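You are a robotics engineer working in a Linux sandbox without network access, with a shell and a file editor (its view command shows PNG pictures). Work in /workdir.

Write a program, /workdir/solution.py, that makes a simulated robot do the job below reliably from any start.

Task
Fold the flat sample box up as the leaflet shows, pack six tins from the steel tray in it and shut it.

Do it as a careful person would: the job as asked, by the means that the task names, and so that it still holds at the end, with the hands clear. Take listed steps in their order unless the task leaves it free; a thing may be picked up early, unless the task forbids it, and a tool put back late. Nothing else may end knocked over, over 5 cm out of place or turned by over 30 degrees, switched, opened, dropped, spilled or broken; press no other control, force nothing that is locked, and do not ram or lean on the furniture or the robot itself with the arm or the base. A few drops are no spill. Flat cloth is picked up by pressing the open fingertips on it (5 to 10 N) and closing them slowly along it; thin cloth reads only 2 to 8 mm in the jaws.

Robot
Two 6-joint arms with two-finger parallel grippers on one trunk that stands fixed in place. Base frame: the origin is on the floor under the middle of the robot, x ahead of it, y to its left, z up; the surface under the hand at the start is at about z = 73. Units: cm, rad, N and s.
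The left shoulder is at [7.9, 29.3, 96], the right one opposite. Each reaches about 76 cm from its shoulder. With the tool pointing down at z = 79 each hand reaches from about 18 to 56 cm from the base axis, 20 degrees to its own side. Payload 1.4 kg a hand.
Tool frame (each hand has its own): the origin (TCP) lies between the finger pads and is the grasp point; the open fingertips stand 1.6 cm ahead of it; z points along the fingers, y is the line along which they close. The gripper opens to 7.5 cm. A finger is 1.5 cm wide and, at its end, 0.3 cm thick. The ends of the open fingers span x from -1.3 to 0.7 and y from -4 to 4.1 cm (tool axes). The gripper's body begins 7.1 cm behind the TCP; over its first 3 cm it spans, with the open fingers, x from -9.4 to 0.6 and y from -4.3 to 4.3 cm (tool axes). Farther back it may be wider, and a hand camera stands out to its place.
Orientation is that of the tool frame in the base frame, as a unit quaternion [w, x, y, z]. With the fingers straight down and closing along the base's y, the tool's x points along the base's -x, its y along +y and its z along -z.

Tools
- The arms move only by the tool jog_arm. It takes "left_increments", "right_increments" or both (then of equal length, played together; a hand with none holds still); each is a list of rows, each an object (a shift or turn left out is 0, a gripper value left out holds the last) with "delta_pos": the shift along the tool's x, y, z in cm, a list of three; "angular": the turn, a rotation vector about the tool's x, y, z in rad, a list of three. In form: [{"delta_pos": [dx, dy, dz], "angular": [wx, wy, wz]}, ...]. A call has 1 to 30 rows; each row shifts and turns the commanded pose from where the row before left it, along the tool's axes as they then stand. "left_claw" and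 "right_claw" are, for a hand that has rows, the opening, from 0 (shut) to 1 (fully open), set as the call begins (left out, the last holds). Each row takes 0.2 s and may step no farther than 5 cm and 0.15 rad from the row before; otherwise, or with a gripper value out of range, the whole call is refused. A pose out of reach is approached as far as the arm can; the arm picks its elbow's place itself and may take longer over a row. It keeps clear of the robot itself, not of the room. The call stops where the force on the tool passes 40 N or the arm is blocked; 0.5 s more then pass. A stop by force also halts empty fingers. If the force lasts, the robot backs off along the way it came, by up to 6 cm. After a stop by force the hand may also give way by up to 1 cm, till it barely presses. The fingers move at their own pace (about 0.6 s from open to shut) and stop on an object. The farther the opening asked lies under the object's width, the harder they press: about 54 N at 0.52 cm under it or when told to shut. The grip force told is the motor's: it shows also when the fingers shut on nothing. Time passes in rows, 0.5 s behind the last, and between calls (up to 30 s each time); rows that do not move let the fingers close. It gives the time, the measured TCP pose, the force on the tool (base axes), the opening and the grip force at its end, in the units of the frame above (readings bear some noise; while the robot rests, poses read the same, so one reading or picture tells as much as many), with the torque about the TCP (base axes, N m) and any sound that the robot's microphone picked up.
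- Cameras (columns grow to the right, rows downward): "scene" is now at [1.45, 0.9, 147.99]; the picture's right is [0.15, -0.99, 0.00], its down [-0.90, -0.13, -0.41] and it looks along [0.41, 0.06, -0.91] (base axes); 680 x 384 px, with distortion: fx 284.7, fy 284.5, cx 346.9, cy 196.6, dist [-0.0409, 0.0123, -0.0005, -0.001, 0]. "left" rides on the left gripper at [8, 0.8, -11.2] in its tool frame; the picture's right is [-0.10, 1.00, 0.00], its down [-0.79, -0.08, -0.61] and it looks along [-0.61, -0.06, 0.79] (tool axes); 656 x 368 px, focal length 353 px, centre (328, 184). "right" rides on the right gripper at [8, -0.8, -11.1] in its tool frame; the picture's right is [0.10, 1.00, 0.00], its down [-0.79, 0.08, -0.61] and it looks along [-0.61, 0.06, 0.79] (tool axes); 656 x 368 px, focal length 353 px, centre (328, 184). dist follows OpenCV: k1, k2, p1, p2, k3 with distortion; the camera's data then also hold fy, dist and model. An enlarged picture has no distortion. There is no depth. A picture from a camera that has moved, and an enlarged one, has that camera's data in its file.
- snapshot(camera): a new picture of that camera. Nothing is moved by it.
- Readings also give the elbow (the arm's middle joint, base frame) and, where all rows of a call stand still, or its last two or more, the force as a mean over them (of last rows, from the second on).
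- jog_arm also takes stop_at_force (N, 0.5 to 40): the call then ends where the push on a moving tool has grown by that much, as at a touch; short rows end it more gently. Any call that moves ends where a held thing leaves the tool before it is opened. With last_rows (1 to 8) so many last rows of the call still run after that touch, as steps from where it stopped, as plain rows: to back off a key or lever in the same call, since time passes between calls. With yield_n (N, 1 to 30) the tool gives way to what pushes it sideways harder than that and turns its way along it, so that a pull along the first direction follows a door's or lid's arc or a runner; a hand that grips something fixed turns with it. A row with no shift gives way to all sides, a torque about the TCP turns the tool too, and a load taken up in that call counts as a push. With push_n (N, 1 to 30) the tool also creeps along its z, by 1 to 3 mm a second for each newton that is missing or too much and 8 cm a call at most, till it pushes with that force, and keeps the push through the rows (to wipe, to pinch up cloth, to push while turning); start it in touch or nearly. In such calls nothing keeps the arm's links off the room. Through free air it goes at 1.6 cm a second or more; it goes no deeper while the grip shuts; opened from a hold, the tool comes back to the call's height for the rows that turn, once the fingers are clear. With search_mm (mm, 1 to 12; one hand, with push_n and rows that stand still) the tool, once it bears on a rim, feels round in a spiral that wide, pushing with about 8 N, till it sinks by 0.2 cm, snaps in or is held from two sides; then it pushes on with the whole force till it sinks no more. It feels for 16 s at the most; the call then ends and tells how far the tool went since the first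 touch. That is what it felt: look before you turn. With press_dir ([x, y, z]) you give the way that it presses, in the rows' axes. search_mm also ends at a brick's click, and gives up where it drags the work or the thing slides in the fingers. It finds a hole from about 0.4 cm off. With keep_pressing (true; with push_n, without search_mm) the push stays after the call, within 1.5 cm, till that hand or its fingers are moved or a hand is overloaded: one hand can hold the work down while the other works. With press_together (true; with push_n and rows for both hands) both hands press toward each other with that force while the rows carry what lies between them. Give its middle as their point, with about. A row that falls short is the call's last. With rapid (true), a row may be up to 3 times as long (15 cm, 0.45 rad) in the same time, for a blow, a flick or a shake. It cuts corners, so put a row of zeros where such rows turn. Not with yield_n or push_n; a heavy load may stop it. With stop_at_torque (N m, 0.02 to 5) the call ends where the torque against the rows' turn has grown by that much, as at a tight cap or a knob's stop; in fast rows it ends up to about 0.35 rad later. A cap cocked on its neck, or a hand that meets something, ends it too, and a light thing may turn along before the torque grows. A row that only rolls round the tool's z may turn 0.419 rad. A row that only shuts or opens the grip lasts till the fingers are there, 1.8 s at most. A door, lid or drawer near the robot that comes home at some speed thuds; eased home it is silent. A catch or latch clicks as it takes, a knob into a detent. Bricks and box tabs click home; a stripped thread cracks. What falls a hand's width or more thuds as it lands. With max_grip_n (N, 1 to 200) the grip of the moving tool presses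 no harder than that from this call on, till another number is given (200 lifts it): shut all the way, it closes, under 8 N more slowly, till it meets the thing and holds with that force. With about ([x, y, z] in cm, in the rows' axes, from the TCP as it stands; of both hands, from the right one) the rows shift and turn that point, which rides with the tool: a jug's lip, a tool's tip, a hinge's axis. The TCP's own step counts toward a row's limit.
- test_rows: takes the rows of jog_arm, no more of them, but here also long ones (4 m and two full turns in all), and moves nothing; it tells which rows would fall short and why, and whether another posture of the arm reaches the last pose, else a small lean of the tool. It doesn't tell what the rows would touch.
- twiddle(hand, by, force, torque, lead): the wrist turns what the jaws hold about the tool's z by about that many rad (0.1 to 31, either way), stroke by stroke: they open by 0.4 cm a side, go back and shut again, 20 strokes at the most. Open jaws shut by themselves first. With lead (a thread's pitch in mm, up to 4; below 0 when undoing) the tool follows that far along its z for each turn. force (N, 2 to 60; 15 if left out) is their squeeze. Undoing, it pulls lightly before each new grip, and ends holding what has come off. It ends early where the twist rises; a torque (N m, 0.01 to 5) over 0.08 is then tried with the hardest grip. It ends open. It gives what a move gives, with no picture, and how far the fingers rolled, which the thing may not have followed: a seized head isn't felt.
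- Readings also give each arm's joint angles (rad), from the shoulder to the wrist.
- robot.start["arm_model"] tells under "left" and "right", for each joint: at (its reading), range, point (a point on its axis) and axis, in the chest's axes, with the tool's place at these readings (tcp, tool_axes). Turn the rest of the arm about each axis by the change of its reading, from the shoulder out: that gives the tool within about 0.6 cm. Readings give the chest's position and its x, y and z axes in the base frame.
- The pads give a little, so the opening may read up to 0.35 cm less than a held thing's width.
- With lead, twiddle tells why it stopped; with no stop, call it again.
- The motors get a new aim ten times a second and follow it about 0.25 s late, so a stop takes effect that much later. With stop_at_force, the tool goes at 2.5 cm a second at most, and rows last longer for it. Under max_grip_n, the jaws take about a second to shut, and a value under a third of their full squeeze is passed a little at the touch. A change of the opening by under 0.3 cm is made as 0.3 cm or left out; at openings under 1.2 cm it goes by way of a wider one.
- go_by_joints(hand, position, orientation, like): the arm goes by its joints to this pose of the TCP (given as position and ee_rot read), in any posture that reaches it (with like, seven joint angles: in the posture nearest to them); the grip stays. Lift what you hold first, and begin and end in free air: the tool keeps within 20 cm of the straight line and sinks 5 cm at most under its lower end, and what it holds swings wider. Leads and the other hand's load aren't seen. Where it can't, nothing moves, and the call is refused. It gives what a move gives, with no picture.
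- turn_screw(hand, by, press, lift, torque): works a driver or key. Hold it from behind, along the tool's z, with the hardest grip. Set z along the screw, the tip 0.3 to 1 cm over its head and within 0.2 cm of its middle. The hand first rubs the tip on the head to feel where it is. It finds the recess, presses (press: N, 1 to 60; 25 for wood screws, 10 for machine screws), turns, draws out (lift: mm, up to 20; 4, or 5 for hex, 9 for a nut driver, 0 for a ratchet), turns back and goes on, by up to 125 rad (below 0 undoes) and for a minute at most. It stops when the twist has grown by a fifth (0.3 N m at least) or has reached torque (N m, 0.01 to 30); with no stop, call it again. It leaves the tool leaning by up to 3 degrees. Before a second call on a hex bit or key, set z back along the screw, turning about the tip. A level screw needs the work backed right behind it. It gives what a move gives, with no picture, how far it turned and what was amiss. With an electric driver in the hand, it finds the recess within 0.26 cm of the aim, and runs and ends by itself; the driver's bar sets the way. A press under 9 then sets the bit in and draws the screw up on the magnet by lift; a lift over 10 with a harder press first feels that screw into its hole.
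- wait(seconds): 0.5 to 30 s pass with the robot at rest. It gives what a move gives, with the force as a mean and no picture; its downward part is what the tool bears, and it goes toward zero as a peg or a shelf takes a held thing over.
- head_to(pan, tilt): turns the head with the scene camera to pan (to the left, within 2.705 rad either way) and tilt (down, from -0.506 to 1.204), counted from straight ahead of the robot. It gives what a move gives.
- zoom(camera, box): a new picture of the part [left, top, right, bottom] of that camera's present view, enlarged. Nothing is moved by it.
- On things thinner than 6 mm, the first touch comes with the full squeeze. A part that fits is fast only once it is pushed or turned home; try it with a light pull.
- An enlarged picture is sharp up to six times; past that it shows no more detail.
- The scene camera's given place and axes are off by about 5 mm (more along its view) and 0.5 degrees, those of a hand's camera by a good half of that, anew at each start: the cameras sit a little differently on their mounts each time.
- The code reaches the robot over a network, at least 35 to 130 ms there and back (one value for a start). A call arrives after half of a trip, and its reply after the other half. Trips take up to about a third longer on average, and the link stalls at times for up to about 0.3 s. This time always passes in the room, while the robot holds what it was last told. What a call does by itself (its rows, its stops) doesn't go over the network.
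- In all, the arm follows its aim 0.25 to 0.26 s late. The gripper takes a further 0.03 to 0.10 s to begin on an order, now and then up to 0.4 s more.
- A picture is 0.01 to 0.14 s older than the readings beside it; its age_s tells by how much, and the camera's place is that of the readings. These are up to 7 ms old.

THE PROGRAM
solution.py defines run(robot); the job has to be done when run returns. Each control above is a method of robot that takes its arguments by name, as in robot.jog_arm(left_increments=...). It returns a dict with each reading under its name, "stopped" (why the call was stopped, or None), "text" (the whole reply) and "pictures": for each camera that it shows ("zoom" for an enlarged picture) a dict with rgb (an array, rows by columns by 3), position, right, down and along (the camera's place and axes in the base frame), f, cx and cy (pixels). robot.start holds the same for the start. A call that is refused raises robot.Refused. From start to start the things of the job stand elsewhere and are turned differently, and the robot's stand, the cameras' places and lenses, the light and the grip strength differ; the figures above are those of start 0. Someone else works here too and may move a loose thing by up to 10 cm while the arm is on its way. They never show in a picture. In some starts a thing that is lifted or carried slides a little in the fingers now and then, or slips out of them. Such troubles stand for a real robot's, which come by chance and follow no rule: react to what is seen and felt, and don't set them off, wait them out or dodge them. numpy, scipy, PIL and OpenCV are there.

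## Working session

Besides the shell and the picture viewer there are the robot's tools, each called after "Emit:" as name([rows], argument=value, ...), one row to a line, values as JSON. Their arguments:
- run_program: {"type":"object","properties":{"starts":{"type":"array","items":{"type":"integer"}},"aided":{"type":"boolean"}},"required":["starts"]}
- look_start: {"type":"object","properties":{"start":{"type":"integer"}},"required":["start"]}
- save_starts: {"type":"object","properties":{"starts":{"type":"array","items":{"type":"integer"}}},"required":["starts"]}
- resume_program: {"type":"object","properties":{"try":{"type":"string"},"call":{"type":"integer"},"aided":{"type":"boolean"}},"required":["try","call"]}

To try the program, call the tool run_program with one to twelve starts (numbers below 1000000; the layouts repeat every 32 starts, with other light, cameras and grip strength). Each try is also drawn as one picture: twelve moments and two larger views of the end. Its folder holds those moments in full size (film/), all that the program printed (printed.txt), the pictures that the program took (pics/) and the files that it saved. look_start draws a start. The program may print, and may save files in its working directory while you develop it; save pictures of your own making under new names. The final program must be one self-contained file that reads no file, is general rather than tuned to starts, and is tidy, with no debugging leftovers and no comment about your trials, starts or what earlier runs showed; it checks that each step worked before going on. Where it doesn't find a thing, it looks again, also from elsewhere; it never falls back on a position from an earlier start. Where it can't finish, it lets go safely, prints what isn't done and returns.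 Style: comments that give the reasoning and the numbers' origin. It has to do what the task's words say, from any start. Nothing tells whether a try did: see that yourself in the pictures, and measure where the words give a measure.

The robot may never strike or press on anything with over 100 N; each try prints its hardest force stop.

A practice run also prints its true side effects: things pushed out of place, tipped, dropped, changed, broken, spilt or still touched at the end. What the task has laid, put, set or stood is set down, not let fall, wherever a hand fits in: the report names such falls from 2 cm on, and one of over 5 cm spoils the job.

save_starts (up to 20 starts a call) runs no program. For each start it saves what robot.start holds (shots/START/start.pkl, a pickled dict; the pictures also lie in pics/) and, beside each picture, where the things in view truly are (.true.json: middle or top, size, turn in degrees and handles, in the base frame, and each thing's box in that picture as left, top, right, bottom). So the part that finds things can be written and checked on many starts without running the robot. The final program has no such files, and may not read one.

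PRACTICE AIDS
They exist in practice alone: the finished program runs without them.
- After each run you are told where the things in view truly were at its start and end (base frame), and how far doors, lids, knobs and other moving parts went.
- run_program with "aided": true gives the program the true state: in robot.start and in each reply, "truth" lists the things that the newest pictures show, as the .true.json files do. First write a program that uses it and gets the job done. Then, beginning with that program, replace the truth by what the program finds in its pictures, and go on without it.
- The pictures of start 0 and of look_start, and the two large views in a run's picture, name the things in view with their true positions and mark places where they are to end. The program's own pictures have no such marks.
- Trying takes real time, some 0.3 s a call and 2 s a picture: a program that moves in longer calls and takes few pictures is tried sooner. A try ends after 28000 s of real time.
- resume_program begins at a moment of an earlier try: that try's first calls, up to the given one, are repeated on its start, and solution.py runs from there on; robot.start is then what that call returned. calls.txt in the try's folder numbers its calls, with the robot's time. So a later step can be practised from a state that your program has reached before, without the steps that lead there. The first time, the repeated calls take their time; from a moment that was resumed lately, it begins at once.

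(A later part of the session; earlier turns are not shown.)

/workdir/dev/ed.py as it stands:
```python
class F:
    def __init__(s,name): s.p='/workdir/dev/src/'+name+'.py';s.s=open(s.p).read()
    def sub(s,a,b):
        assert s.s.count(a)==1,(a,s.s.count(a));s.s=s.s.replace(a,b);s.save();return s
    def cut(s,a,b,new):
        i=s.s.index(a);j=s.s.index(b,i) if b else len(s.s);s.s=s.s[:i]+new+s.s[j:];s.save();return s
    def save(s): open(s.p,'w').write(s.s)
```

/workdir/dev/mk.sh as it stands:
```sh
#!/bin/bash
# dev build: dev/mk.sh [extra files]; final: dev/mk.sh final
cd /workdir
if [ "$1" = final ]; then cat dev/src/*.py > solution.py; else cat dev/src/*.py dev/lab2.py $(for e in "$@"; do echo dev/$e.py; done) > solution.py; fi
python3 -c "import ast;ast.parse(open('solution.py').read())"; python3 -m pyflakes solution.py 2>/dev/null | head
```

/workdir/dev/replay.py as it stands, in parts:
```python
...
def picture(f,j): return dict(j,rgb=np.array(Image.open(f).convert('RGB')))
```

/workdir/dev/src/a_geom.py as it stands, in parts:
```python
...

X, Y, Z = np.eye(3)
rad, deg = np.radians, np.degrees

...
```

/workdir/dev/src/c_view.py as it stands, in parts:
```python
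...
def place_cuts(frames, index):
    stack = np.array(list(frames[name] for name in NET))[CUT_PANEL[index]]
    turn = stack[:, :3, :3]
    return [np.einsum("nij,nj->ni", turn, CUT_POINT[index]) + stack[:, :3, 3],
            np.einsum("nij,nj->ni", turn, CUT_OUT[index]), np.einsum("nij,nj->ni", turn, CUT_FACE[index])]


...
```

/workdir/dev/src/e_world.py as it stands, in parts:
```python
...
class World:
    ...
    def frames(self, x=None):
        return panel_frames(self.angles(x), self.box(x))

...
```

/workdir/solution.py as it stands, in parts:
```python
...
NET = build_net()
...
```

```bash
cd /workdir; for f in dev/src/*.py; do echo "== $f"; head -8 $f; done; sed -n 220,240p dev/src/e_world.py; cat dev/src/j_job.py
```

```text
== dev/src/a_geom.py
import re
from contextlib import suppress
from copy import copy
from itertools import islice, permutations, product

import cv2
import numpy as np
from scipy.optimize import linear_sum_assignment
== dev/src/b_card.py


# ---------------------------------------------------------------- the card
# Box frame: the origin is under the middle of the floor panel, v (its y) runs
# toward the front wall, u (its x) toward the "far" side, z up. The net was
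# measured in rectified, enlarged pictures of the flat box (cm).
CARD = 0.3
SIDE_U, SIDE_TOP = 9.65, 14.62
== dev/src/c_view.py


# ---------------------------------------------------------------- pictures
class View:
    """One picture, with its camera's pose (camera to base) and lens."""

    def __init__(self, camera, picture):
        self.camera = camera
== dev/src/d_arm.py


# ---------------------------------------------------------------- the arms
# Link sizes (cm) and joint ranges (rad) are those of robot.start["arm_model"].
# The left arm is the mirror image of the right one.
SIGN = {"left": -1, "right": 1}
OTHER = {"left": "right", "right": "left"}
SHOULDER_OUT, SHOULDER_Z, UPPER_ARM, FOREARM, FOREARM_BEND, WRIST_LINK = 2.0, 96.0, 26.4, 25.22, 0.2403, 7.39
== dev/src/e_world.py


# ---------------------------------------------------------------- what is where
TABLE_Z = 73.0
HANDS = ("left", "right")


def blocks(**sizes):
== dev/src/e_yfind.py


# ---------------------------------------------------------------- finding things
TRAY_FLOOR = 0.4  # the tray's floor over the table
TRAY_SLOTS = 7.57 * np.array([[u, v, 0] for u in (-1, 0, 1) for v in (-0.5, 0.5)])  # where its tins stand


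def top_view(view, pose, height, corner, size, pitch):
== dev/src/e_zroom.py


# ---------------------------------------------------------------- keeping clear
def finger_section(z):
    """A finger's slanted edge (x) and its thickness at this z."""
    zs, slanted, _, thick = np.array(FINGER[::-1]).T
    return np.interp(z, zs, slanted), np.interp(z, zs, thick)

== dev/src/f_rig.py


# ---------------------------------------------------------------- moving and looking
class Trouble(Exception):
    """A step did not go as it should."""


class Jam(Trouble):
== dev/src/g_eyes.py


HEAD_POSES = [(-0.2, 1.1), (0.25, 1.0), (-0.55, 0.95)]  # pan and tilt; the first shows box and tray alike
TIN_COUNT = 6
# The lid's wings come down to 8.7 cm from the middle and its flap to v = 5.9. These spots
# keep about a centimetre from them and between the tins, and more between the rows for a finger.
SPOTS = np.array([[u, v, CARD + TIN_HEIGHT / 2] for v in (-3.3, 2.6) for u in (5.55, 0, -5.55)])
CLEAR_LID = 0.55  # the score from which a round patch is taken for a tin
== dev/src/h_skills.py


# ---------------------------------------------------------------- ways of handling card
YIELD, SET = 15.0, 0.6  # a crease keeps this share of what it was bent beyond so many degrees
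STANDING = 45  # a side at a greater angle can be taken by its faces
FLAT = 12  # a panel lifted by fewer degrees has its edge within a centimetre of the table
STEEP = 42  # from this angle on its edge slides up a pad that pushes it

== dev/src/i_tins.py


# ---------------------------------------------------------------- the tins
TIN_OPEN, TIN_LOOSE = 6.6, 5.1  # the opening to take a tin, and to let it go among others
OVER_TINS, OVER_TRAY, OVER_WALLS = 3.3, 5.0, 6.4  # how high a tin is carried, and from where it is looked at


def common_grip(picks, places):
== dev/src/j_job.py


# ---------------------------------------------------------------- the job
class Unfinished(Exception):
    """A step could not be done, so those after it can't be either."""


LOCKED = {"front": 89.5, "rim": 85, "inner": 94.5, **SQUARE}  # the double wall holds the front ears, and they the sides
        return Fit(world, view, expected, index[np.abs(slope @ step - offset) < 1.5], (x - self.x) @ prior @ (x - self.x))


class Fit:
    """A world fitted to a view, and how well it explains that view."""

    def __init__(self, world, view, expected, found, strain):
        self.world, self.expected, self.found = world, expected, found
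        self.card, self.wrong = world.silhouette(view)
        self.agrees = self.wrong < 0.15 * self.card + 5
        self.good = self.agrees and len(found) >= max(12, 0.6 * len(expected))
        self.sure = self.good and len(found) >= 0.8 * len(expected)
        self.score = len(found) - 0.7 * (len(expected) - len(found)) - 0.5 * self.wrong - 0.3 * strain

    def doubts(self, name):
        """Are most of the edges missing that this crease should bring into view?"""
        expected, found = (CARRIED[name][CUT_PANEL[index]].sum() for index in (self.expected, self.found))
        return found < 0.5 * expected - 2

    def differs(self, other):
        return np.abs(self.world.x - other.world.x)[SLOT["creases"]].max() > 12


# ---------------------------------------------------------------- the job
class Unfinished(Exception):
    """A step could not be done, so those after it can't be either."""


LOCKED = {"front": 89.5, "rim": 85, "inner": 94.5, **SQUARE}  # the double wall holds the front ears, and they the sides
DOUBLED = {"front": 90, "rim": 74, "inner": 105, **SQUARE}  # but with its tabs still on the floor
SPRUNG = {"front": 51, "rim": 45, "inner": 66}  # open again from there
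# How far the ears are bent. The front ones then rest at about 70 degrees, and so lie sprung against their wall once it stands.
EAR_TOP = {"front": 143, "back": 165}
SHUT = {"back": 88, "lid": 93, "flap": 87}  # the lid's top then lies level on the walls


class Job(Packer):
    def __init__(self, robot):
        super().__init__(robot)
        self.relief = dict.fromkeys(PINCHED, 0)  # N by which a fold is to press less, where it has overloaded the arm
        self.least_lift = 14.5  # degrees of the front wall's end, for fingertips to go under it
        self.top_bent = self.squeezed = self.pressed_home = self.lid_lifted = self.lid_pressed = False

    def pursue(self, what, attempt, measure, wanted, least, tries):
        """Attempt a step till the measure of it is as wanted. The least will do, if one more attempt doesn't better it."""
        spare, self.setbacks = 1, 0
        for _ in range(tries):
            if measure() >= wanted or measure() >= least and not spare:
                return
            try:
                enough = measure() >= least
                self.whim = self.random.normal(0, 0.25 * np.clip(self.setbacks - 1, 0, 2), 6)
                attempt()
                spare, self.setbacks = spare - enough, 0
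            except Trouble as trouble:
                print(f"While {what}: {trouble}.")
                self.setbacks += 1
                self.recover()
        if measure() < least:
            raise Unfinished(what)

    def recover(self):
        """Let go of everything and look afresh."""
        for _ in range(3):
            with suppress(Trouble):
                self.let_go()
                for hand in list(self.carrying):
                    self.put_down(hand)
                return self.survey()
        raise Unfinished("finding the box")

    def begin(self):
        self.play({hand: [self.command(hand, PARKED[hand])] for hand in HANDS}, 20)
        self.survey()

    def fold_in_jaws(self, name):
        parts = ("rim", "inner") if name == "rim" else (name,)
        plan = self.arrange(lambda box: self.plan_pinch(box, name, self.angle(*parts)))
        top = plan.top
        if name == "rim":  # two creases in a row spring back twice as far
            self.expect({"rim": 0.75 * rest_after(top - YIELD), "inner": 0.25 * rest_after(top - YIELD)})
        elif name in SIDES and top > 130:  # pressed home, which bends its ears back a little
            self.expect({name: 82, f"{name} front ear": -8, f"{name} back ear": -8})
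        else:
            self.expect({name: rest_after(top)})
        try:
            self.pinch(plan, self.relief[name])
        except Overload:
            self.relief[name] = min(self.relief[name] + 3, 6)
            raise
        self.look(plan.hand)

    def raise_side(self, name):
        # A side stands after three goes, from these angles; the box is first put where all can be reached.
        if self.angle(name) < FLAT:
            for _ in range(2):
                if not self.shift_box(lambda box: all(self.plan_pinch(box, name, rest) for rest in (0, 17, 36)), settle=True):
                    break
        self.fold_in_jaws(name)

    def fold_ear(self, name):
        top = EAR_TOP[name.split()[1]]
        turn, place = self.arrange(lambda box: self.plan_ear(box, name, top))
        self.hold(OTHER[turn.hand], place, 18)
        self.expect({name: rest_after(top) - 10, NET[name].parent: 84})
        self.turn(turn)
        self.look(turn.hand)

    def front_progress(self):
        """0: the front wall is flat; 1: its end is lifted; 2: it leans; 3: its top is bent over; 4: it is doubled;
        5: its tabs have clicked; 6: they are pressed home."""
        front, bend = self.angle("front"), self.angle("rim", "inner")
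        if front > 80 and bend > 160:
            return 4 if self.clicks < 2 else 5 + self.pressed_home
        if front > 20 and self.top_bent:
            return 3
        return 2 if front > 28 else 1 if bend > self.least_lift else 0

    def scoop_front(self):
        push, place = self.arrange(self.plan_scoop)
        self.hold(OTHER[push.hand], place, 22)
        self.expect({"front": 42, "rim": self.angle("rim") + 3, "inner": self.angle("inner") + 2})
        poses = self.push(push)
        self.move(push.hand, [*poses[-2:], shifted(poses[-1], 3 * Z + self.world.box()[:3, 1])])
        self.look(push.hand)
        if self.angle("front") < 15:  # the fingertips have missed the gap
            self.least_lift = min(self.angle("rim", "inner") + 2, 21)

    def bend_front(self):
        turn = self.arrange(lambda box: self.plan_bend(box, 119))
        self.unhold(OTHER[turn.hand])
        bent = front_shape(42, 57)
        self.expect(bent)
        self.turn(turn, 200)
        # From above, a bend looks much like a steeper wall. That the grip held to the end tells more.
        self.shapes, self.top_bent = [bent], True
        self.look(turn.hand)

    def roll_front(self):
        push, place = self.arrange(self.plan_roll)
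        self.hold(OTHER[push.hand], place, 22)
        self.shapes, self.clicks, self.squeezed = [DOUBLED, SPRUNG, front_shape(50, 85), {}], 0, False
        self.roll(push)
        self.look_at_front(push.hand)

    def look_at_front(self, hand):
        """Once both tabs have clicked, the wall's shape is known better than a picture tells it."""
        if self.clicks >= 2:
            self.world, self.shapes = self.world.locking(LOCKED), [{}]
        self.look(hand)

    def seat_tabs(self):
        """A squeeze brings the tabs over their slots and a press sends them down, so these take turns."""
        self.squeezed = not self.squeezed
        if not self.squeezed:
            return self.press_tabs()
        plan = self.arrange(self.plan_squeeze)
        self.shapes = [DOUBLED, SPRUNG]
        self.squeeze(plan)
        self.look_at_front(plan.hand)

    def press_tabs(self):
        hand, place = self.arrange(lambda box: self.plan_press(box, np.array([[0, 7.25, WALL_HEIGHT + 0.1]]), DOUBLE_WALL))
        self.shapes = [DOUBLED, SPRUNG] if self.clicks < 2 else [{}]
        self.press(hand, place, (10, 18, 26, 31))
        self.pressed_home = self.clicks >= 2
        self.look_at_front(hand)

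    def double_front(self):
        (lambda: self.fold_in_jaws("rim"), self.scoop_front, self.bend_front, self.roll_front, self.seat_tabs, self.press_tabs)[self.front_progress()]()

    def flatten_ear(self, name):
        push, place = self.arrange(lambda box: self.plan_flatten(box, name))
        self.hold(OTHER[push.hand], place, 14)
        self.expect({name: 93})
        poses = self.push(push)
        self.move(push.hand, [*poses[-3:], shifted(poses[-1], 5 * Z)], speed=8)
        self.look(push.hand)

    def lid_progress(self):
        """0: the back wall lies flat; 1: it leans; 2: the lid is down with its flap inside; 3: it is pressed shut."""
        slope = self.angle("back", "lid")
        if self.angle("flap") > 70 and slope > 160:
            return 3 if slope > 175 and self.lid_pressed else 2
        return int(self.angle("back") > (25 if self.lid_lifted else 32))  # where closing has failed, it is lifted again

    def lift_lid(self):
        turn, place = self.arrange(self.plan_lift)
        self.hold(OTHER[turn.hand], place, 20)
        self.expect({"back": 37, "lid": 0, "flap": self.angle("flap")})
        self.turn(turn)
        self.lid_lifted = True

    def close_lid(self):
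        self.lid_lifted = self.lid_pressed = False
        push, place, tuck = self.arrange(self.plan_close)
        self.hold(tuck.hand, place, 16)
        # Short of shut, the lid either hangs by its wings with the flap in or out, or springs back with the back wall.
        flap, now = self.angle("flap"), {name: self.angle(name) for name in SHUT}
        self.shapes = [SHUT, *({"back": 87, "lid": lid, "flap": bent} for lid in (86, 75, 60) for bent in (85, flap)),
                       *({"back": 47, "lid": lid, "flap": flap} for lid in (8, 21, 34, 48)), now]
        self.close(push, tuck)

    def press_lid(self):
        """From above, a lid that is a centimetre ajar looks shut, so it is always pressed home beside its flap."""
        now, shut = (apply(self.folded(np.eye(4), **shape)["lid"], [[u, FLAP_V + 2, 0] for u in (0, 3, -3)]) for shape in ({}, SHUT))
        hand, place = self.arrange(lambda box: self.plan_press(box, now, ("lid", "flap")))
        self.expect(SHUT)
        self.press(hand, place, (10, 14), max(now[0, 2] - shut[0, 2], 0))
        self.lid_pressed = True

    def shut_lid(self):
        (self.lift_lid, self.close_lid, self.press_lid)[self.lid_progress()]()
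        self.survey()

    def steps(self):
        """The job in the leaflet's order: what is being done, the attempt, its measure, the wanted and least measure, the tries."""
        def by_angle(what, attempt, name, *rest):
            return what, lambda: attempt(name), lambda: self.angle(name), *rest

        ears = [f"{side} {end} ear" for end in ("back", "front") for side in ("far", "near")]
        return [("finding the box", self.begin, lambda: bool(self.first_sight), 1, 1, 2),
                *(by_angle(f"raising the {name} side", self.raise_side, name, 78, 66, 16) for name in SIDES),
                *(by_angle(f"folding the {name} in", self.fold_ear, name, 60, 54, 8) for name in ears),
                ("doubling the front wall", self.double_front, self.front_progress, 6, 6, 22),
                # Wings and flap can only be creased against the table, so before the back wall rises.
                *(by_angle(f"folding the {name} in", self.fold_in_jaws, name, 86, 80, 10) for name in ("far wing", "near wing")),
                by_angle("folding the flap in", self.fold_in_jaws, "flap", 42, 36, 8),
                *(by_angle(f"pressing the {name} home", self.flatten_ear, name, 87, 80, 4) for name in ears[:2]),
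                ("packing the tins", self.pack, lambda: len(self.room.packed), TIN_COUNT, TIN_COUNT, 14),
                ("shutting the lid", self.shut_lid, self.lid_progress, 3, 3, 12)]


def run(robot):
    job = Job(robot)
    steps = job.steps()
    try:
        while steps:
            job.pursue(*steps[0])
            steps.pop(0)
        print("The box is folded, holds six tins and is shut.")
    except Unfinished as step:
        print(f"Failed at {step}. Not done: " + "; ".join(what for what, *_ in steps) + ".")
        job.let_go()
    for hand in HANDS:
        with suppress(Trouble):
            job.park(hand)
```

```bash
cd /workdir; cat > dev/t.py <<'EOF'
exec(open('/workdir/dev/ed.py').read())
a=open('dev/src/a_geom.py').read()
doc='''"""Fold the flat sample box as its leaflet shows, pack six tins in it and shut it.

The card is modelled as stiff panels on creases. That model, together with the errors of the
cameras' and hands' readings, is fitted to the card's cut edges in each picture. Every fold is
planned on it, checked for reach and for clearance, made, and then looked at; it is repeated
till the picture shows that it has taken. Units: cm, N and s; angles in degrees where they
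describe the card, in rad elsewhere.
"""
'''
a=doc+a.replace('''
X, Y, Z = np.eye(3)''','''
# ---------------------------------------------------------------- geometry
X, Y, Z = np.eye(3)''')
open('dev/src/a_geom.py','w').write(a)
c=open('dev/src/c_view.py').read().rstrip('\n')+'\n'
c=c.replace("np.array(list(frames[name] for name in NET))","np.array([frames[name] for name in NET])")
open('dev/src/c_view.py','w').write(c)
e=open('dev/src/e_world.py').read()
e=e.replace('''        self.agrees = self.wrong < 0.15 * self.card + 5
        self.good = self.agrees and len''','''        self.good = self.wrong < 0.15 * self.card + 5 and len''')
open('dev/src/e_world.py','w').write(e)
EOF
python3 dev/t.py; dev/mk.sh; head -30 solution.py; grep -n "agrees" -r dev/*.py solution.py; grep -c truth dev/src/*
```

```text
"""Fold the flat sample box as its leaflet shows, pack six tins in it and shut it.

The card is modelled as stiff panels on creases. That model, together with the errors of the
cameras' and hands' readings, is fitted to the card's cut edges in each picture. Every fold is
planned on it, checked for reach and for clearance, made, and then looked at; it is repeated
till the picture shows that it has taken. Units: cm, N and s; angles in degrees where they
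describe the card, in rad elsewhere.
"""
import re
from contextlib import suppress
from copy import copy
from itertools import islice, permutations, product

import cv2
import numpy as np
from scipy.optimize import linear_sum_assignment
from scipy.spatial.distance import cdist
from scipy.spatial.transform import Rotation

# ---------------------------------------------------------------- geometry
X, Y, Z = np.eye(3)
rad, deg = np.radians, np.degrees


def unit(v):
    v = np.asarray(v, float)
    return v / np.linalg.norm(v, axis=-1, keepdims=True)


def rot(v):
dev/t.py:21:e=e.replace('''        self.agrees = self.wrong < 0.15 * self.card + 5
dev/t.py:22:        self.good = self.agrees and len''','''        self.good = self.wrong < 0.15 * self.card + 5 and len''')
dev/src/a_geom.py:0
dev/src/b_card.py:0
dev/src/c_view.py:0
dev/src/d_arm.py:0
dev/src/e_world.py:0
dev/src/e_yfind.py:0
dev/src/e_zroom.py:0
dev/src/f_rig.py:0
dev/src/g_eyes.py:0
dev/src/h_skills.py:0
dev/src/i_tins.py:0
dev/src/j_job.py:0
```

Emit:
run_program(starts=[68,71,80,85,90,91,95,65,73,76,83,94], aided=false)

```text
start 68: the program ran to its end; ended at 1252 s after 814 calls; force stops 0; side effects: none; picture: runs/073_start68/film.png
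truly, at the start (base frame, cm): flat sample box middle [50.8, -13.6, 73.1], turned -172.0 degrees; tin middle [44.3, 9.3, 74.5], turned -46.0 degrees; flat sample box inside top [50.9, -13.8, 73.3], turned -172.0 degrees; tin middle [50.8, 25.0, 74.5], turned 69.0 degrees; tin middle [43.8, 16.9, 74.5], turned 0.0 degrees; tin middle [43.3, 24.5, 74.5], turned 46.0 degrees; tin middle [51.4, 17.4, 74.5], turned 23.0 degrees; tin middle [51.9, 9.9, 74.5], turned -23.0 degrees; flat sample box right front ear middle [37.5, -5.1, 73.1], turned to -0.0 degrees (shut 90.0, open 0.0); flat sample box right side middle [38.8, -15.2, 73.1], turned to 0.0 degrees (shut 90.0, open 0.0); flat sample box right back ear middle [40.2, -25.2, 73.1], turned to 0.0 degrees (shut 90.0, open 0.0); flat sample box front wall middle [49.5, -3.6, 73.1], turned to -0.0 degrees (shut 90.0, open 0.0); flat sample box wall top middle [49.1, -0.8, 73.1], turned to -0.0 degrees (shut 90.0, open 0.0); flat sample box inner wall middle [48.7, 1.9, 73.1], turned to -0.0 degrees (shut 90.0, open 0.0); flat sample box back wall middle [52.2, -23.6, 73.1], turned to -0.0 degrees (shut 90.0, open 0.0); flat sample box right lid wing middle [42.6, -34.9, 73.1], turned to 0.0 degrees (shut 90.0, open 0.0)
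truly, at the end (base frame, cm): flat sample box middle [42.3, -18.9, 73.1], turned -176.0 degrees; tin middle [47.4, -21.8, 74.4], turned -97.0 degrees; flat sample box inside top [42.3, -19.1, 73.3], turned -176.0 degrees; tin middle [41.8, -22.3, 74.4], turned -180.0 degrees; tin middle [36.8, -22.8, 74.4], turned 19.0 degrees; tin middle [47.3, -16.0, 74.4], turned 75.0 degrees; tin middle [42.5, -16.9, 74.4], turned -97.0 degrees; tin middle [36.3, -16.9, 74.4], turned 146.0 degrees; flat sample box right back ear middle [35.9, -26.7, 75.6], turned to 89.5 degrees (shut 90.0, open 0.0); flat sample box back wall middle [42.8, -26.6, 75.6], turned to 87.6 degrees (shut 90.0, open 0.0); flat sample box right lid wing middle [33.2, -20.0, 75.8], turned to 92.5 degrees (shut 90.0, open 0.0); flat sample box right side middle [32.6, -19.5, 75.6], turned to 89.7 degrees (shut 90.0, open 0.0); flat sample box lid middle [42.3, -19.6, 77.7], turned to 95.0 degrees (shut 90.0, open 0.0); steel tray middle [47.6, 17.2, 73.6], turned 4.0 degrees; flat sample box left lid wing middle [51.3, -18.8, 75.8], turned to 94.0 degrees (shut 90.0, open 0.0); flat sample box right front ear middle [35.0, -12.0, 75.6], turned to 89.6 degrees (shut 90.0, open 0.0)
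truly, parts that move: flat sample box right front ear turns from 90 (shut) to 0 (open) degrees: -0 at the start, -18.3 to 142.5 on the way, 89.6 at the end; flat sample box right side turns from 90 (shut) to 0 (open) degrees: 0 at the start, 0 to 145.4 on the way, 89.7 at the end; flat sample box right back ear turns from 90 (shut) to 0 (open) degrees: 0 at the start, -18.5 to 172 on the way, 89.5 at the end; flat sample box front wall turns from 90 (shut) to 0 (open) degrees: -0 at the start, -1 to 93 on the way, 89.4 at the end; flat sample box wall top turns from 90 (shut) to 0 (open) degrees: -0 at the start, -0.4 to 101.2 on the way, 92.2 at the end; flat sample box inner wall turns from 90 (shut) to 0 (open) degrees: -0 at the start, -0.1 to 116.6 on the way, 87 at the end; flat sample box back wall turns from 90 (shut) to 0 (open) degrees: -0 at the start, -1.5 to 90.6 on the way, 87.6 at the end; flat sample box right lid wing turns from 90 (shut) to 0 (open) degrees: 0 at the start, 0 to 171.3 on the way, 92.5 at the end
The box is folded, holds six tins and is shut.

start 71: the program ran to its end; ended at 1255 s after 838 calls; force stops 0; side effects: none; picture: runs/073_start71/film.png
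truly, at the start (base frame, cm): flat sample box middle [48.8, -17.4, 73.1], turned -149.0 degrees; tin middle [57.3, 22.7, 74.5], turned 90.0 degrees; flat sample box inside top [48.9, -17.5, 73.3], turned -149.0 degrees; tin middle [47.2, 9.1, 74.5], turned 159.0 degrees; tin middle [54.0, 12.5, 74.5], turned 113.0 degrees; tin middle [60.8, 16.0, 74.5], turned 67.0 degrees; tin middle [50.6, 19.3, 74.5], turned 136.0 degrees; tin middle [43.8, 15.9, 74.5], turned -178.0 degrees; flat sample box right front ear middle [33.2, -14.7, 73.1], turned to -0.0 degrees (shut 90.0, open 0.0); flat sample box inner wall middle [40.9, -3.9, 73.1], turned to 0.0 degrees (shut 90.0, open 0.0); flat sample box wall top middle [42.3, -6.3, 73.1], turned to -0.0 degrees (shut 90.0, open 0.0); flat sample box front wall middle [43.7, -8.7, 73.1], turned to -0.0 degrees (shut 90.0, open 0.0); flat sample box right side middle [38.4, -23.6, 73.1], turned to 0.0 degrees (shut 90.0, open 0.0); flat sample box left front ear middle [54.0, -2.4, 73.1], turned to -0.0 degrees (shut 90.0, open 0.0); flat sample box right back ear middle [43.5, -32.2, 73.1], turned to 0.0 degrees (shut 90.0, open 0.0); flat sample box back wall middle [54.0, -26.1, 73.1], turned to -0.0 degrees (shut 90.0, open 0.0)
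truly, at the end (base frame, cm): flat sample box middle [41.3, -21.8, 73.1], turned -176.0 degrees; tin middle [36.0, -25.5, 74.4], turned -13.0 degrees; flat sample box inside top [41.3, -22.0, 73.3], turned -176.0 degrees; tin middle [41.3, -25.3, 74.4], turned -177.0 degrees; tin middle [46.7, -24.4, 74.4], turned 98.0 degrees; tin middle [46.1, -18.5, 74.4], turned -9.0 degrees; tin middle [41.6, -19.8, 74.4], turned 85.0 degrees; tin middle [35.4, -19.5, 74.4], turned 71.0 degrees; flat sample box right back ear middle [34.8, -29.6, 75.6], turned to 89.4 degrees (shut 90.0, open 0.0); flat sample box back wall middle [41.8, -29.6, 75.6], turned to 87.6 degrees (shut 90.0, open 0.0); flat sample box right lid wing middle [32.1, -22.9, 75.8], turned to 90.9 degrees (shut 90.0, open 0.0); flat sample box lid middle [41.3, -22.5, 77.7], turned to 95.0 degrees (shut 90.0, open 0.0); flat sample box right side middle [31.6, -22.4, 75.6], turned to 89.7 degrees (shut 90.0, open 0.0); flat sample box left lid wing middle [50.3, -21.7, 75.8], turned to 96.0 degrees (shut 90.0, open 0.0); flat sample box right front ear middle [34.1, -14.9, 75.6], turned to 89.6 degrees (shut 90.0, open 0.0); flat sample box wall top middle [40.8, -14.5, 78.0], turned to 93.3 degrees (shut 90.0, open 0.0)
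truly, parts that move: flat sample box right front ear turns from 90 (shut) to 0 (open) degrees: -0 at the start, -18.3 to 143.2 on the way, 89.6 at the end; flat sample box inner wall turns from 90 (shut) to 0 (open) degrees: 0 at the start, 0 to 109.8 on the way, 85.9 at the end; flat sample box wall top turns from 90 (shut) to 0 (open) degrees: -0 at the start, -0.5 to 97.8 on the way, 93.3 at the end; flat sample box front wall turns from 90 (shut) to 0 (open) degrees: -0 at the start, -0.2 to 99.8 on the way, 89.4 at the end; flat sample box right side turns from 90 (shut) to 0 (open) degrees: 0 at the start, 0 to 142.9 on the way, 89.7 at the end; flat sample box left front ear turns from 90 (shut) to 0 (open) degrees: -0 at the start, -21.4 to 141.4 on the way, 89.6 at the end; flat sample box right back ear turns from 90 (shut) to 0 (open) degrees: 0 at the start, -18.3 to 172 on the way, 89.4 at the end; flat sample box back wall turns from 90 (shut) to 0 (open) degrees: -0 at the start, -1.3 to 90.6 on the way, 87.6 at the end
The box is folded, holds six tins and is shut.

start 80: the program ran to its end; ended at 1559 s after 1180 calls; force stops 3, the hardest at 47 N; side effects: none; picture: runs/073_start80/film.png
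truly, at the start (base frame, cm): flat sample box middle [36.9, -8.8, 73.1], turned 172.0 degrees; tin middle [48.2, 33.6, 74.5], turned -41.0 degrees; flat sample box inside top [36.9, -9.0, 73.3], turned 172.0 degrees; tin middle [40.6, 32.7, 74.5], turned -87.0 degrees; tin middle [49.1, 26.1, 74.5], turned -18.0 degrees; tin middle [34.0, 24.2, 74.5], turned -110.0 degrees; tin middle [33.1, 31.7, 74.5], turned -133.0 degrees; tin middle [41.6, 25.1, 74.5], turned -64.0 degrees; flat sample box right front ear middle [26.4, 3.0, 73.1], turned to -0.0 degrees (shut 90.0, open 0.0); flat sample box right side middle [25.0, -7.1, 73.1], turned to 0.0 degrees (shut 90.0, open 0.0); flat sample box front wall middle [38.4, 1.2, 73.1], turned to -0.0 degrees (shut 90.0, open 0.0); flat sample box wall top middle [38.8, 3.9, 73.1], turned to -0.0 degrees (shut 90.0, open 0.0); flat sample box inner wall middle [39.2, 6.6, 73.1], turned to -0.0 degrees (shut 90.0, open 0.0); steel tray middle [41.1, 28.9, 73.6], turned -83.0 degrees; flat sample box right back ear middle [23.5, -17.1, 73.1], turned to 0.0 degrees (shut 90.0, open 0.0); flat sample box back wall middle [35.5, -18.9, 73.1], turned to -0.0 degrees (shut 90.0, open 0.0)
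truly, at the end (base frame, cm): flat sample box middle [36.5, -10.2, 73.2], turned -171.0 degrees; tin middle [48.2, 33.6, 74.5], turned -41.0 degrees; flat sample box inside top [36.5, -10.4, 73.3], turned -171.0 degrees; tin middle [40.6, 32.7, 74.5], turned -87.0 degrees; tin middle [49.1, 26.1, 74.5], turned -18.0 degrees; tin middle [34.0, 24.2, 74.5], turned -110.0 degrees; tin middle [33.1, 31.7, 74.5], turned -133.0 degrees; tin middle [41.6, 25.1, 74.5], turned -64.0 degrees; flat sample box lid flap middle [40.8, -38.8, 73.2], turned to 0.6 degrees (shut 90.0, open 0.0); steel tray middle [41.1, 28.9, 73.6], turned -83.0 degrees; flat sample box right lid wing middle [28.6, -31.7, 73.2], turned to 0.4 degrees (shut 90.0, open 0.0); flat sample box lid middle [39.5, -29.7, 73.2], turned to -0.0 degrees (shut 90.0, open 0.0); flat sample box right back ear middle [30.5, -19.0, 75.9], turned to 81.7 degrees (shut 90.0, open 0.0); flat sample box left lid wing middle [50.4, -28.4, 73.2], turned to 0.4 degrees (shut 90.0, open 0.0); flat sample box back wall middle [38.0, -20.2, 73.2], turned to -0.0 degrees (shut 90.0, open 0.0); flat sample box left back ear middle [44.7, -16.7, 75.9], turned to 82.6 degrees (shut 90.0, open 0.0)
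truly, parts that move: flat sample box right front ear turns from 90 (shut) to 0 (open) degrees: -0 at the start, -26.4 to 143 on the way, 82.2 at the end; flat sample box right side turns from 90 (shut) to 0 (open) degrees: 0 at the start, 0 to 148.4 on the way, 83.6 at the end; flat sample box front wall turns from 90 (shut) to 0 (open) degrees: -0 at the start, -3.3 to 92.9 on the way, 51 at the end; flat sample box wall top turns from 90 (shut) to 0 (open) degrees: -0 at the start, -0.3 to 61.9 on the way, 33.8 at the end; flat sample box inner wall turns from 90 (shut) to 0 (open) degrees: -0 at the start, -0 to 123.9 on the way, 72.7 at the end; flat sample box right back ear turns from 90 (shut) to 0 (open) degrees: 0 at the start, -26.7 to 162.9 on the way, 81.7 at the end; flat sample box back wall turns from 90 (shut) to 0 (open) degrees: -0 at the start, -2.2 to 2.5 on the way, -0 at the end; flat sample box lid flap turns from 90 (shut) to 0 (open) degrees: 0 at the start, 0 to 0.6 on the way, 0.6 at the end
While raising the far side: stopped in row 3 (right hand): the force on the tool passed its limit at 40 N (the readings are from after the stop); the commanded pose is now the measured one.
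While raising the far side: stopped in row 6 (right hand): the force on the tool passed its limit at 47 N (the readings are from after the stop); the commanded pose is now the measured one.
While raising the far side: stopped in row 2 (right hand): the force on the tool passed its limit at 47 N (the readings are from after the stop); the commanded pose is now the measured one.
While doubling the front wall: the ears block the inner wall.
Failed at doubling the front wall. Not done: doubling the front wall; folding the far wing in; folding the near wing in; folding the flap in; pressing the far back ear home; pressing the near back ear home; packing the tins; shutting the lid.

start 85: the program ran to its end; ended at 1124 s after 742 calls; force stops 1, the hardest at 40 N; side effects: none; picture: runs/073_start85/film.png
truly, at the start (base frame, cm): flat sample box middle [35.1, -16.9, 73.1], turned 158.0 degrees; tin middle [26.7, 20.3, 74.5], turned -149.0 degrees; flat sample box inside top [35.0, -17.1, 73.3], turned 158.0 degrees; tin middle [41.7, 17.8, 74.5], turned -57.0 degrees; tin middle [33.0, 11.5, 74.5], turned -80.0 degrees; tin middle [40.5, 10.3, 74.5], turned -34.0 degrees; tin middle [34.2, 19.1, 74.5], turned -103.0 degrees; tin middle [25.5, 12.8, 74.5], turned -126.0 degrees; flat sample box right side middle [23.9, -12.3, 73.1], turned to 0.0 degrees (shut 90.0, open 0.0); flat sample box front wall middle [39.0, -7.6, 73.1], turned to -0.0 degrees (shut 90.0, open 0.0); flat sample box right front ear middle [27.8, -2.9, 73.1], turned to -0.0 degrees (shut 90.0, open 0.0); flat sample box wall top middle [40.0, -5.0, 73.1], turned to -0.0 degrees (shut 90.0, open 0.0); flat sample box inner wall middle [41.1, -2.5, 73.1], turned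 to -0.0 degrees (shut 90.0, open 0.0); steel tray middle [33.6, 15.3, 73.6], turned -99.0 degrees; flat sample box back wall middle [31.3, -26.3, 73.1], turned to -0.0 degrees (shut 90.0, open 0.0); flat sample box right back ear middle [20.1, -21.7, 73.1], turned to 0.0 degrees (shut 90.0, open 0.0)
truly, at the end (base frame, cm): flat sample box middle [39.5, -22.7, 73.1], turned -179.0 degrees; tin middle [44.6, -25.4, 74.4], turned 135.0 degrees; flat sample box inside top [39.5, -22.9, 73.3], turned -179.0 degrees; tin middle [38.9, -25.7, 74.4], turned -30.0 degrees; tin middle [34.1, -26.1, 74.4], turned 24.0 degrees; tin middle [38.8, -20.1, 74.4], turned -153.0 degrees; tin middle [33.8, -20.2, 74.4], turned -109.0 degrees; tin middle [43.5, -19.7, 74.4], turned -153.0 degrees; flat sample box right back ear middle [32.7, -30.1, 75.6], turned to 89.5 degrees (shut 90.0, open 0.0); flat sample box back wall middle [39.6, -30.4, 75.6], turned to 89.2 degrees (shut 90.0, open 0.0); flat sample box lid middle [39.5, -23.3, 77.7], turned to 93.5 degrees (shut 90.0, open 0.0); flat sample box right lid wing middle [30.4, -23.2, 75.8], turned to 93.3 degrees (shut 90.0, open 0.0); flat sample box right side middle [29.8, -22.8, 75.6], turned to 89.5 degrees (shut 90.0, open 0.0); steel tray middle [33.6, 15.3, 73.6], turned -99.0 degrees; flat sample box left lid wing middle [48.5, -23.0, 75.8], turned to 95.2 degrees (shut 90.0, open 0.0); flat sample box left side middle [49.2, -22.6, 75.6], turned to 89.5 degrees (shut 90.0, open 0.0)
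truly, parts that move: flat sample box right side turns from 90 (shut) to 0 (open) degrees: 0 at the start, 0 to 140.7 on the way, 89.5 at the end; flat sample box front wall turns from 90 (shut) to 0 (open) degrees: -0 at the start, -4 to 93.2 on the way, 89.4 at the end; flat sample box right front ear turns from 90 (shut) to 0 (open) degrees: -0 at the start, -7.9 to 141.7 on the way, 89.6 at the end; flat sample box wall top turns from 90 (shut) to 0 (open) degrees: -0 at the start, -0.5 to 97.3 on the way, 89.6 at the end; flat sample box inner wall turns from 90 (shut) to 0 (open) degrees: -0 at the start, -0 to 118.3 on the way, 89.5 at the end; flat sample box back wall turns from 90 (shut) to 0 (open) degrees: -0 at the start, -1.3 to 90.6 on the way, 89.2 at the end; flat sample box right back ear turns from 90 (shut) to 0 (open) degrees: 0 at the start, -8 to 172 on the way, 89.5 at the end; flat sample box lid flap turns from 90 (shut) to 0 (open) degrees: 0 at the start, 0 to 112.9 on the way, 86.5 at the end
While raising the near side: stopped in row 1 (right hand): the force on the tool passed its limit at 40 N (the readings are from after the stop); the commanded pose is now the measured one.
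The box is folded, holds six tins and is shut.

start 90: the program ran to its end; ended at 1773 s after 1198 calls; force stops 4, the hardest at 45 N; side effects: tin tray was pushed out of place; picture: runs/073_start90/film.png
truly, at the start (base frame, cm): flat sample box middle [49.3, -24.7, 73.1], turned 176.0 degrees; tin middle [54.6, 11.7, 74.5], turned -65.0 degrees; flat sample box inside top [49.3, -24.9, 73.3], turned 176.0 degrees; tin middle [64.9, 8.6, 74.5], turned 4.0 degrees; tin middle [61.2, 15.3, 74.5], turned -19.0 degrees; tin middle [51.5, 1.4, 74.5], turned -88.0 degrees; tin middle [58.2, 5.0, 74.5], turned -42.0 degrees; tin middle [47.9, 8.0, 74.5], turned -111.0 degrees; flat sample box right front ear middle [37.9, -13.7, 73.1], turned to -0.0 degrees (shut 90.0, open 0.0); flat sample box right side middle [37.2, -23.9, 73.1], turned to 0.0 degrees (shut 90.0, open 0.0); flat sample box front wall middle [50.0, -14.6, 73.1], turned to -0.0 degrees (shut 90.0, open 0.0); flat sample box wall top middle [50.1, -11.9, 73.1], turned to -0.0 degrees (shut 90.0, open 0.0); flat sample box right back ear middle [36.5, -34.0, 73.1], turned to 0.0 degrees (shut 90.0, open 0.0); flat sample box inner wall middle [50.3, -9.1, 73.1], turned to -0.0 degrees (shut 90.0, open 0.0); flat sample box back wall middle [48.6, -34.8, 73.1], turned to -0.0 degrees (shut 90.0, open 0.0); flat sample box right lid wing middle [36.9, -44.0, 73.1], turned to 0.0 degrees (shut 90.0, open 0.0)
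truly, at the end (base frame, cm): flat sample box middle [50.5, -3.3, 73.1], turned 180.0 degrees; tin middle [56.1, -0.8, 74.4], turned -139.0 degrees; flat sample box inside top [50.5, -3.5, 73.3], turned 180.0 degrees; tin middle [50.3, -7.3, 74.4], turned 161.0 degrees; tin middle [50.1, -0.7, 74.4], turned -106.0 degrees; tin middle [43.7, -5.6, 74.4], turned 146.0 degrees; tin middle [55.8, -5.8, 74.4], turned -124.0 degrees; tin middle [44.5, -0.9, 74.4], turned 156.0 degrees; flat sample box right lid wing middle [41.1, -9.8, 83.6], turned to 85.7 degrees (shut 90.0, open 0.0); flat sample box lid middle [50.4, -11.7, 83.8], turned to 55.7 degrees (shut 90.0, open 0.0); flat sample box lid flap middle [50.4, -9.1, 92.6], turned to -5.4 degrees (shut 90.0, open 0.0); steel tray middle [50.4, 13.3, 73.6], turned -87.0 degrees; flat sample box right back ear middle [43.5, -10.3, 75.6], turned to 95.5 degrees (shut 90.0, open 0.0); flat sample box back wall middle [50.4, -12.5, 75.1], turned to 52.4 degrees (shut 90.0, open 0.0)
truly, parts that move: flat sample box right front ear turns from 90 (shut) to 0 (open) degrees: -0 at the start, -26.4 to 142.5 on the way, 89.6 at the end; flat sample box right side turns from 90 (shut) to 0 (open) degrees: 0 at the start, 0 to 148.4 on the way, 89.6 at the end; flat sample box front wall turns from 90 (shut) to 0 (open) degrees: -0 at the start, -1.2 to 94.8 on the way, 89.4 at the end; flat sample box wall top turns from 90 (shut) to 0 (open) degrees: -0 at the start, -0.4 to 97.8 on the way, 93.6 at the end; flat sample box right back ear turns from 90 (shut) to 0 (open) degrees: 0 at the start, -26.7 to 172 on the way, 95.5 at the end; flat sample box inner wall turns from 90 (shut) to 0 (open) degrees: -0 at the start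, -0 to 110.1 on the way, 85.6 at the end; flat sample box back wall turns from 90 (shut) to 0 (open) degrees: -0 at the start, -1.5 to 90.6 on the way, 52.4 at the end; flat sample box right lid wing turns from 90 (shut) to 0 (open) degrees: 0 at the start, 0 to 171.9 on the way, 85.7 at the end
While folding the near back ear in: the box is not as it was.
While folding the far front ear in: the box is not as it was.
While doubling the front wall: the ears block the inner wall.
While pressing the far back ear home: nothing to press on.
While pressing the far back ear home: nothing to press on.
While pressing the far back ear home: nothing to press on.
While packing the tins: a tin is not where it was.
While shutting the lid: stopped in row 1 (right hand): the force on the tool passed its limit at 40 N (the readings are from after the stop); the commanded pose is now the measured one.
While shutting the lid: stopped in row 2 (right hand): the force on the tool passed its limit at 43 N (the readings are from after the stop); the commanded pose is now the measured one.
While shutting the lid: the fingertips slip off the card.
While shutting the lid: the box is not as it was.
While shutting the lid: nothing to press on.
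While shutting the lid: the box is not as it was.
While shutting the lid: the box is not as it was.
While shutting the lid: stopped in row 3 (right hand): the force on the tool passed its limit at 45 N (the readings are from after the stop); the commanded pose is now the measured one.
While shutting the lid: stopped in row 3 (left hand): the force on the tool passed its limit at 40 N (the readings are from after the stop); the commanded pose is now the measured one.
Failed at shutting the lid. Not done: shutting the lid.

start 91: the program ran to its end; ended at 2012 s after 1248 calls; force stops 1, the hardest at 48 N; side effects: tin tray was pushed out of place; picture: runs/073_start91/film.png
truly, at the start (base frame, cm): flat sample box middle [51.1, -23.6, 73.1], turned 152.0 degrees; tin middle [64.8, 7.8, 74.5], turned 13.0 degrees; flat sample box inside top [51.0, -23.8, 73.3], turned 152.0 degrees; tin middle [54.1, 8.8, 74.5], turned 36.0 degrees; tin middle [55.1, 19.5, 74.5], turned 105.0 degrees; tin middle [58.9, 2.9, 74.5], turned -10.0 degrees; tin middle [59.9, 13.6, 74.5], turned 59.0 degrees; tin middle [49.2, 14.6, 74.5], turned 82.0 degrees; flat sample box right side middle [40.4, -18.0, 73.1], turned to 0.0 degrees (shut 90.0, open 0.0); flat sample box right front ear middle [45.2, -8.9, 73.1], turned to -0.0 degrees (shut 90.0, open 0.0); flat sample box right back ear middle [35.7, -26.9, 73.1], turned to 0.0 degrees (shut 90.0, open 0.0); flat sample box front wall middle [55.8, -14.7, 73.1], turned to -0.0 degrees (shut 90.0, open 0.0); flat sample box wall top middle [57.1, -12.2, 73.1], turned to -0.0 degrees (shut 90.0, open 0.0); flat sample box back wall middle [46.3, -32.6, 73.1], turned to -0.0 degrees (shut 90.0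, open 0.0); flat sample box inner wall middle [58.4, -9.8, 73.1], turned to -0.0 degrees (shut 90.0, open 0.0); flat sample box right lid wing middle [31.9, -36.2, 73.1], turned to 0.0 degrees (shut 90.0, open 0.0)
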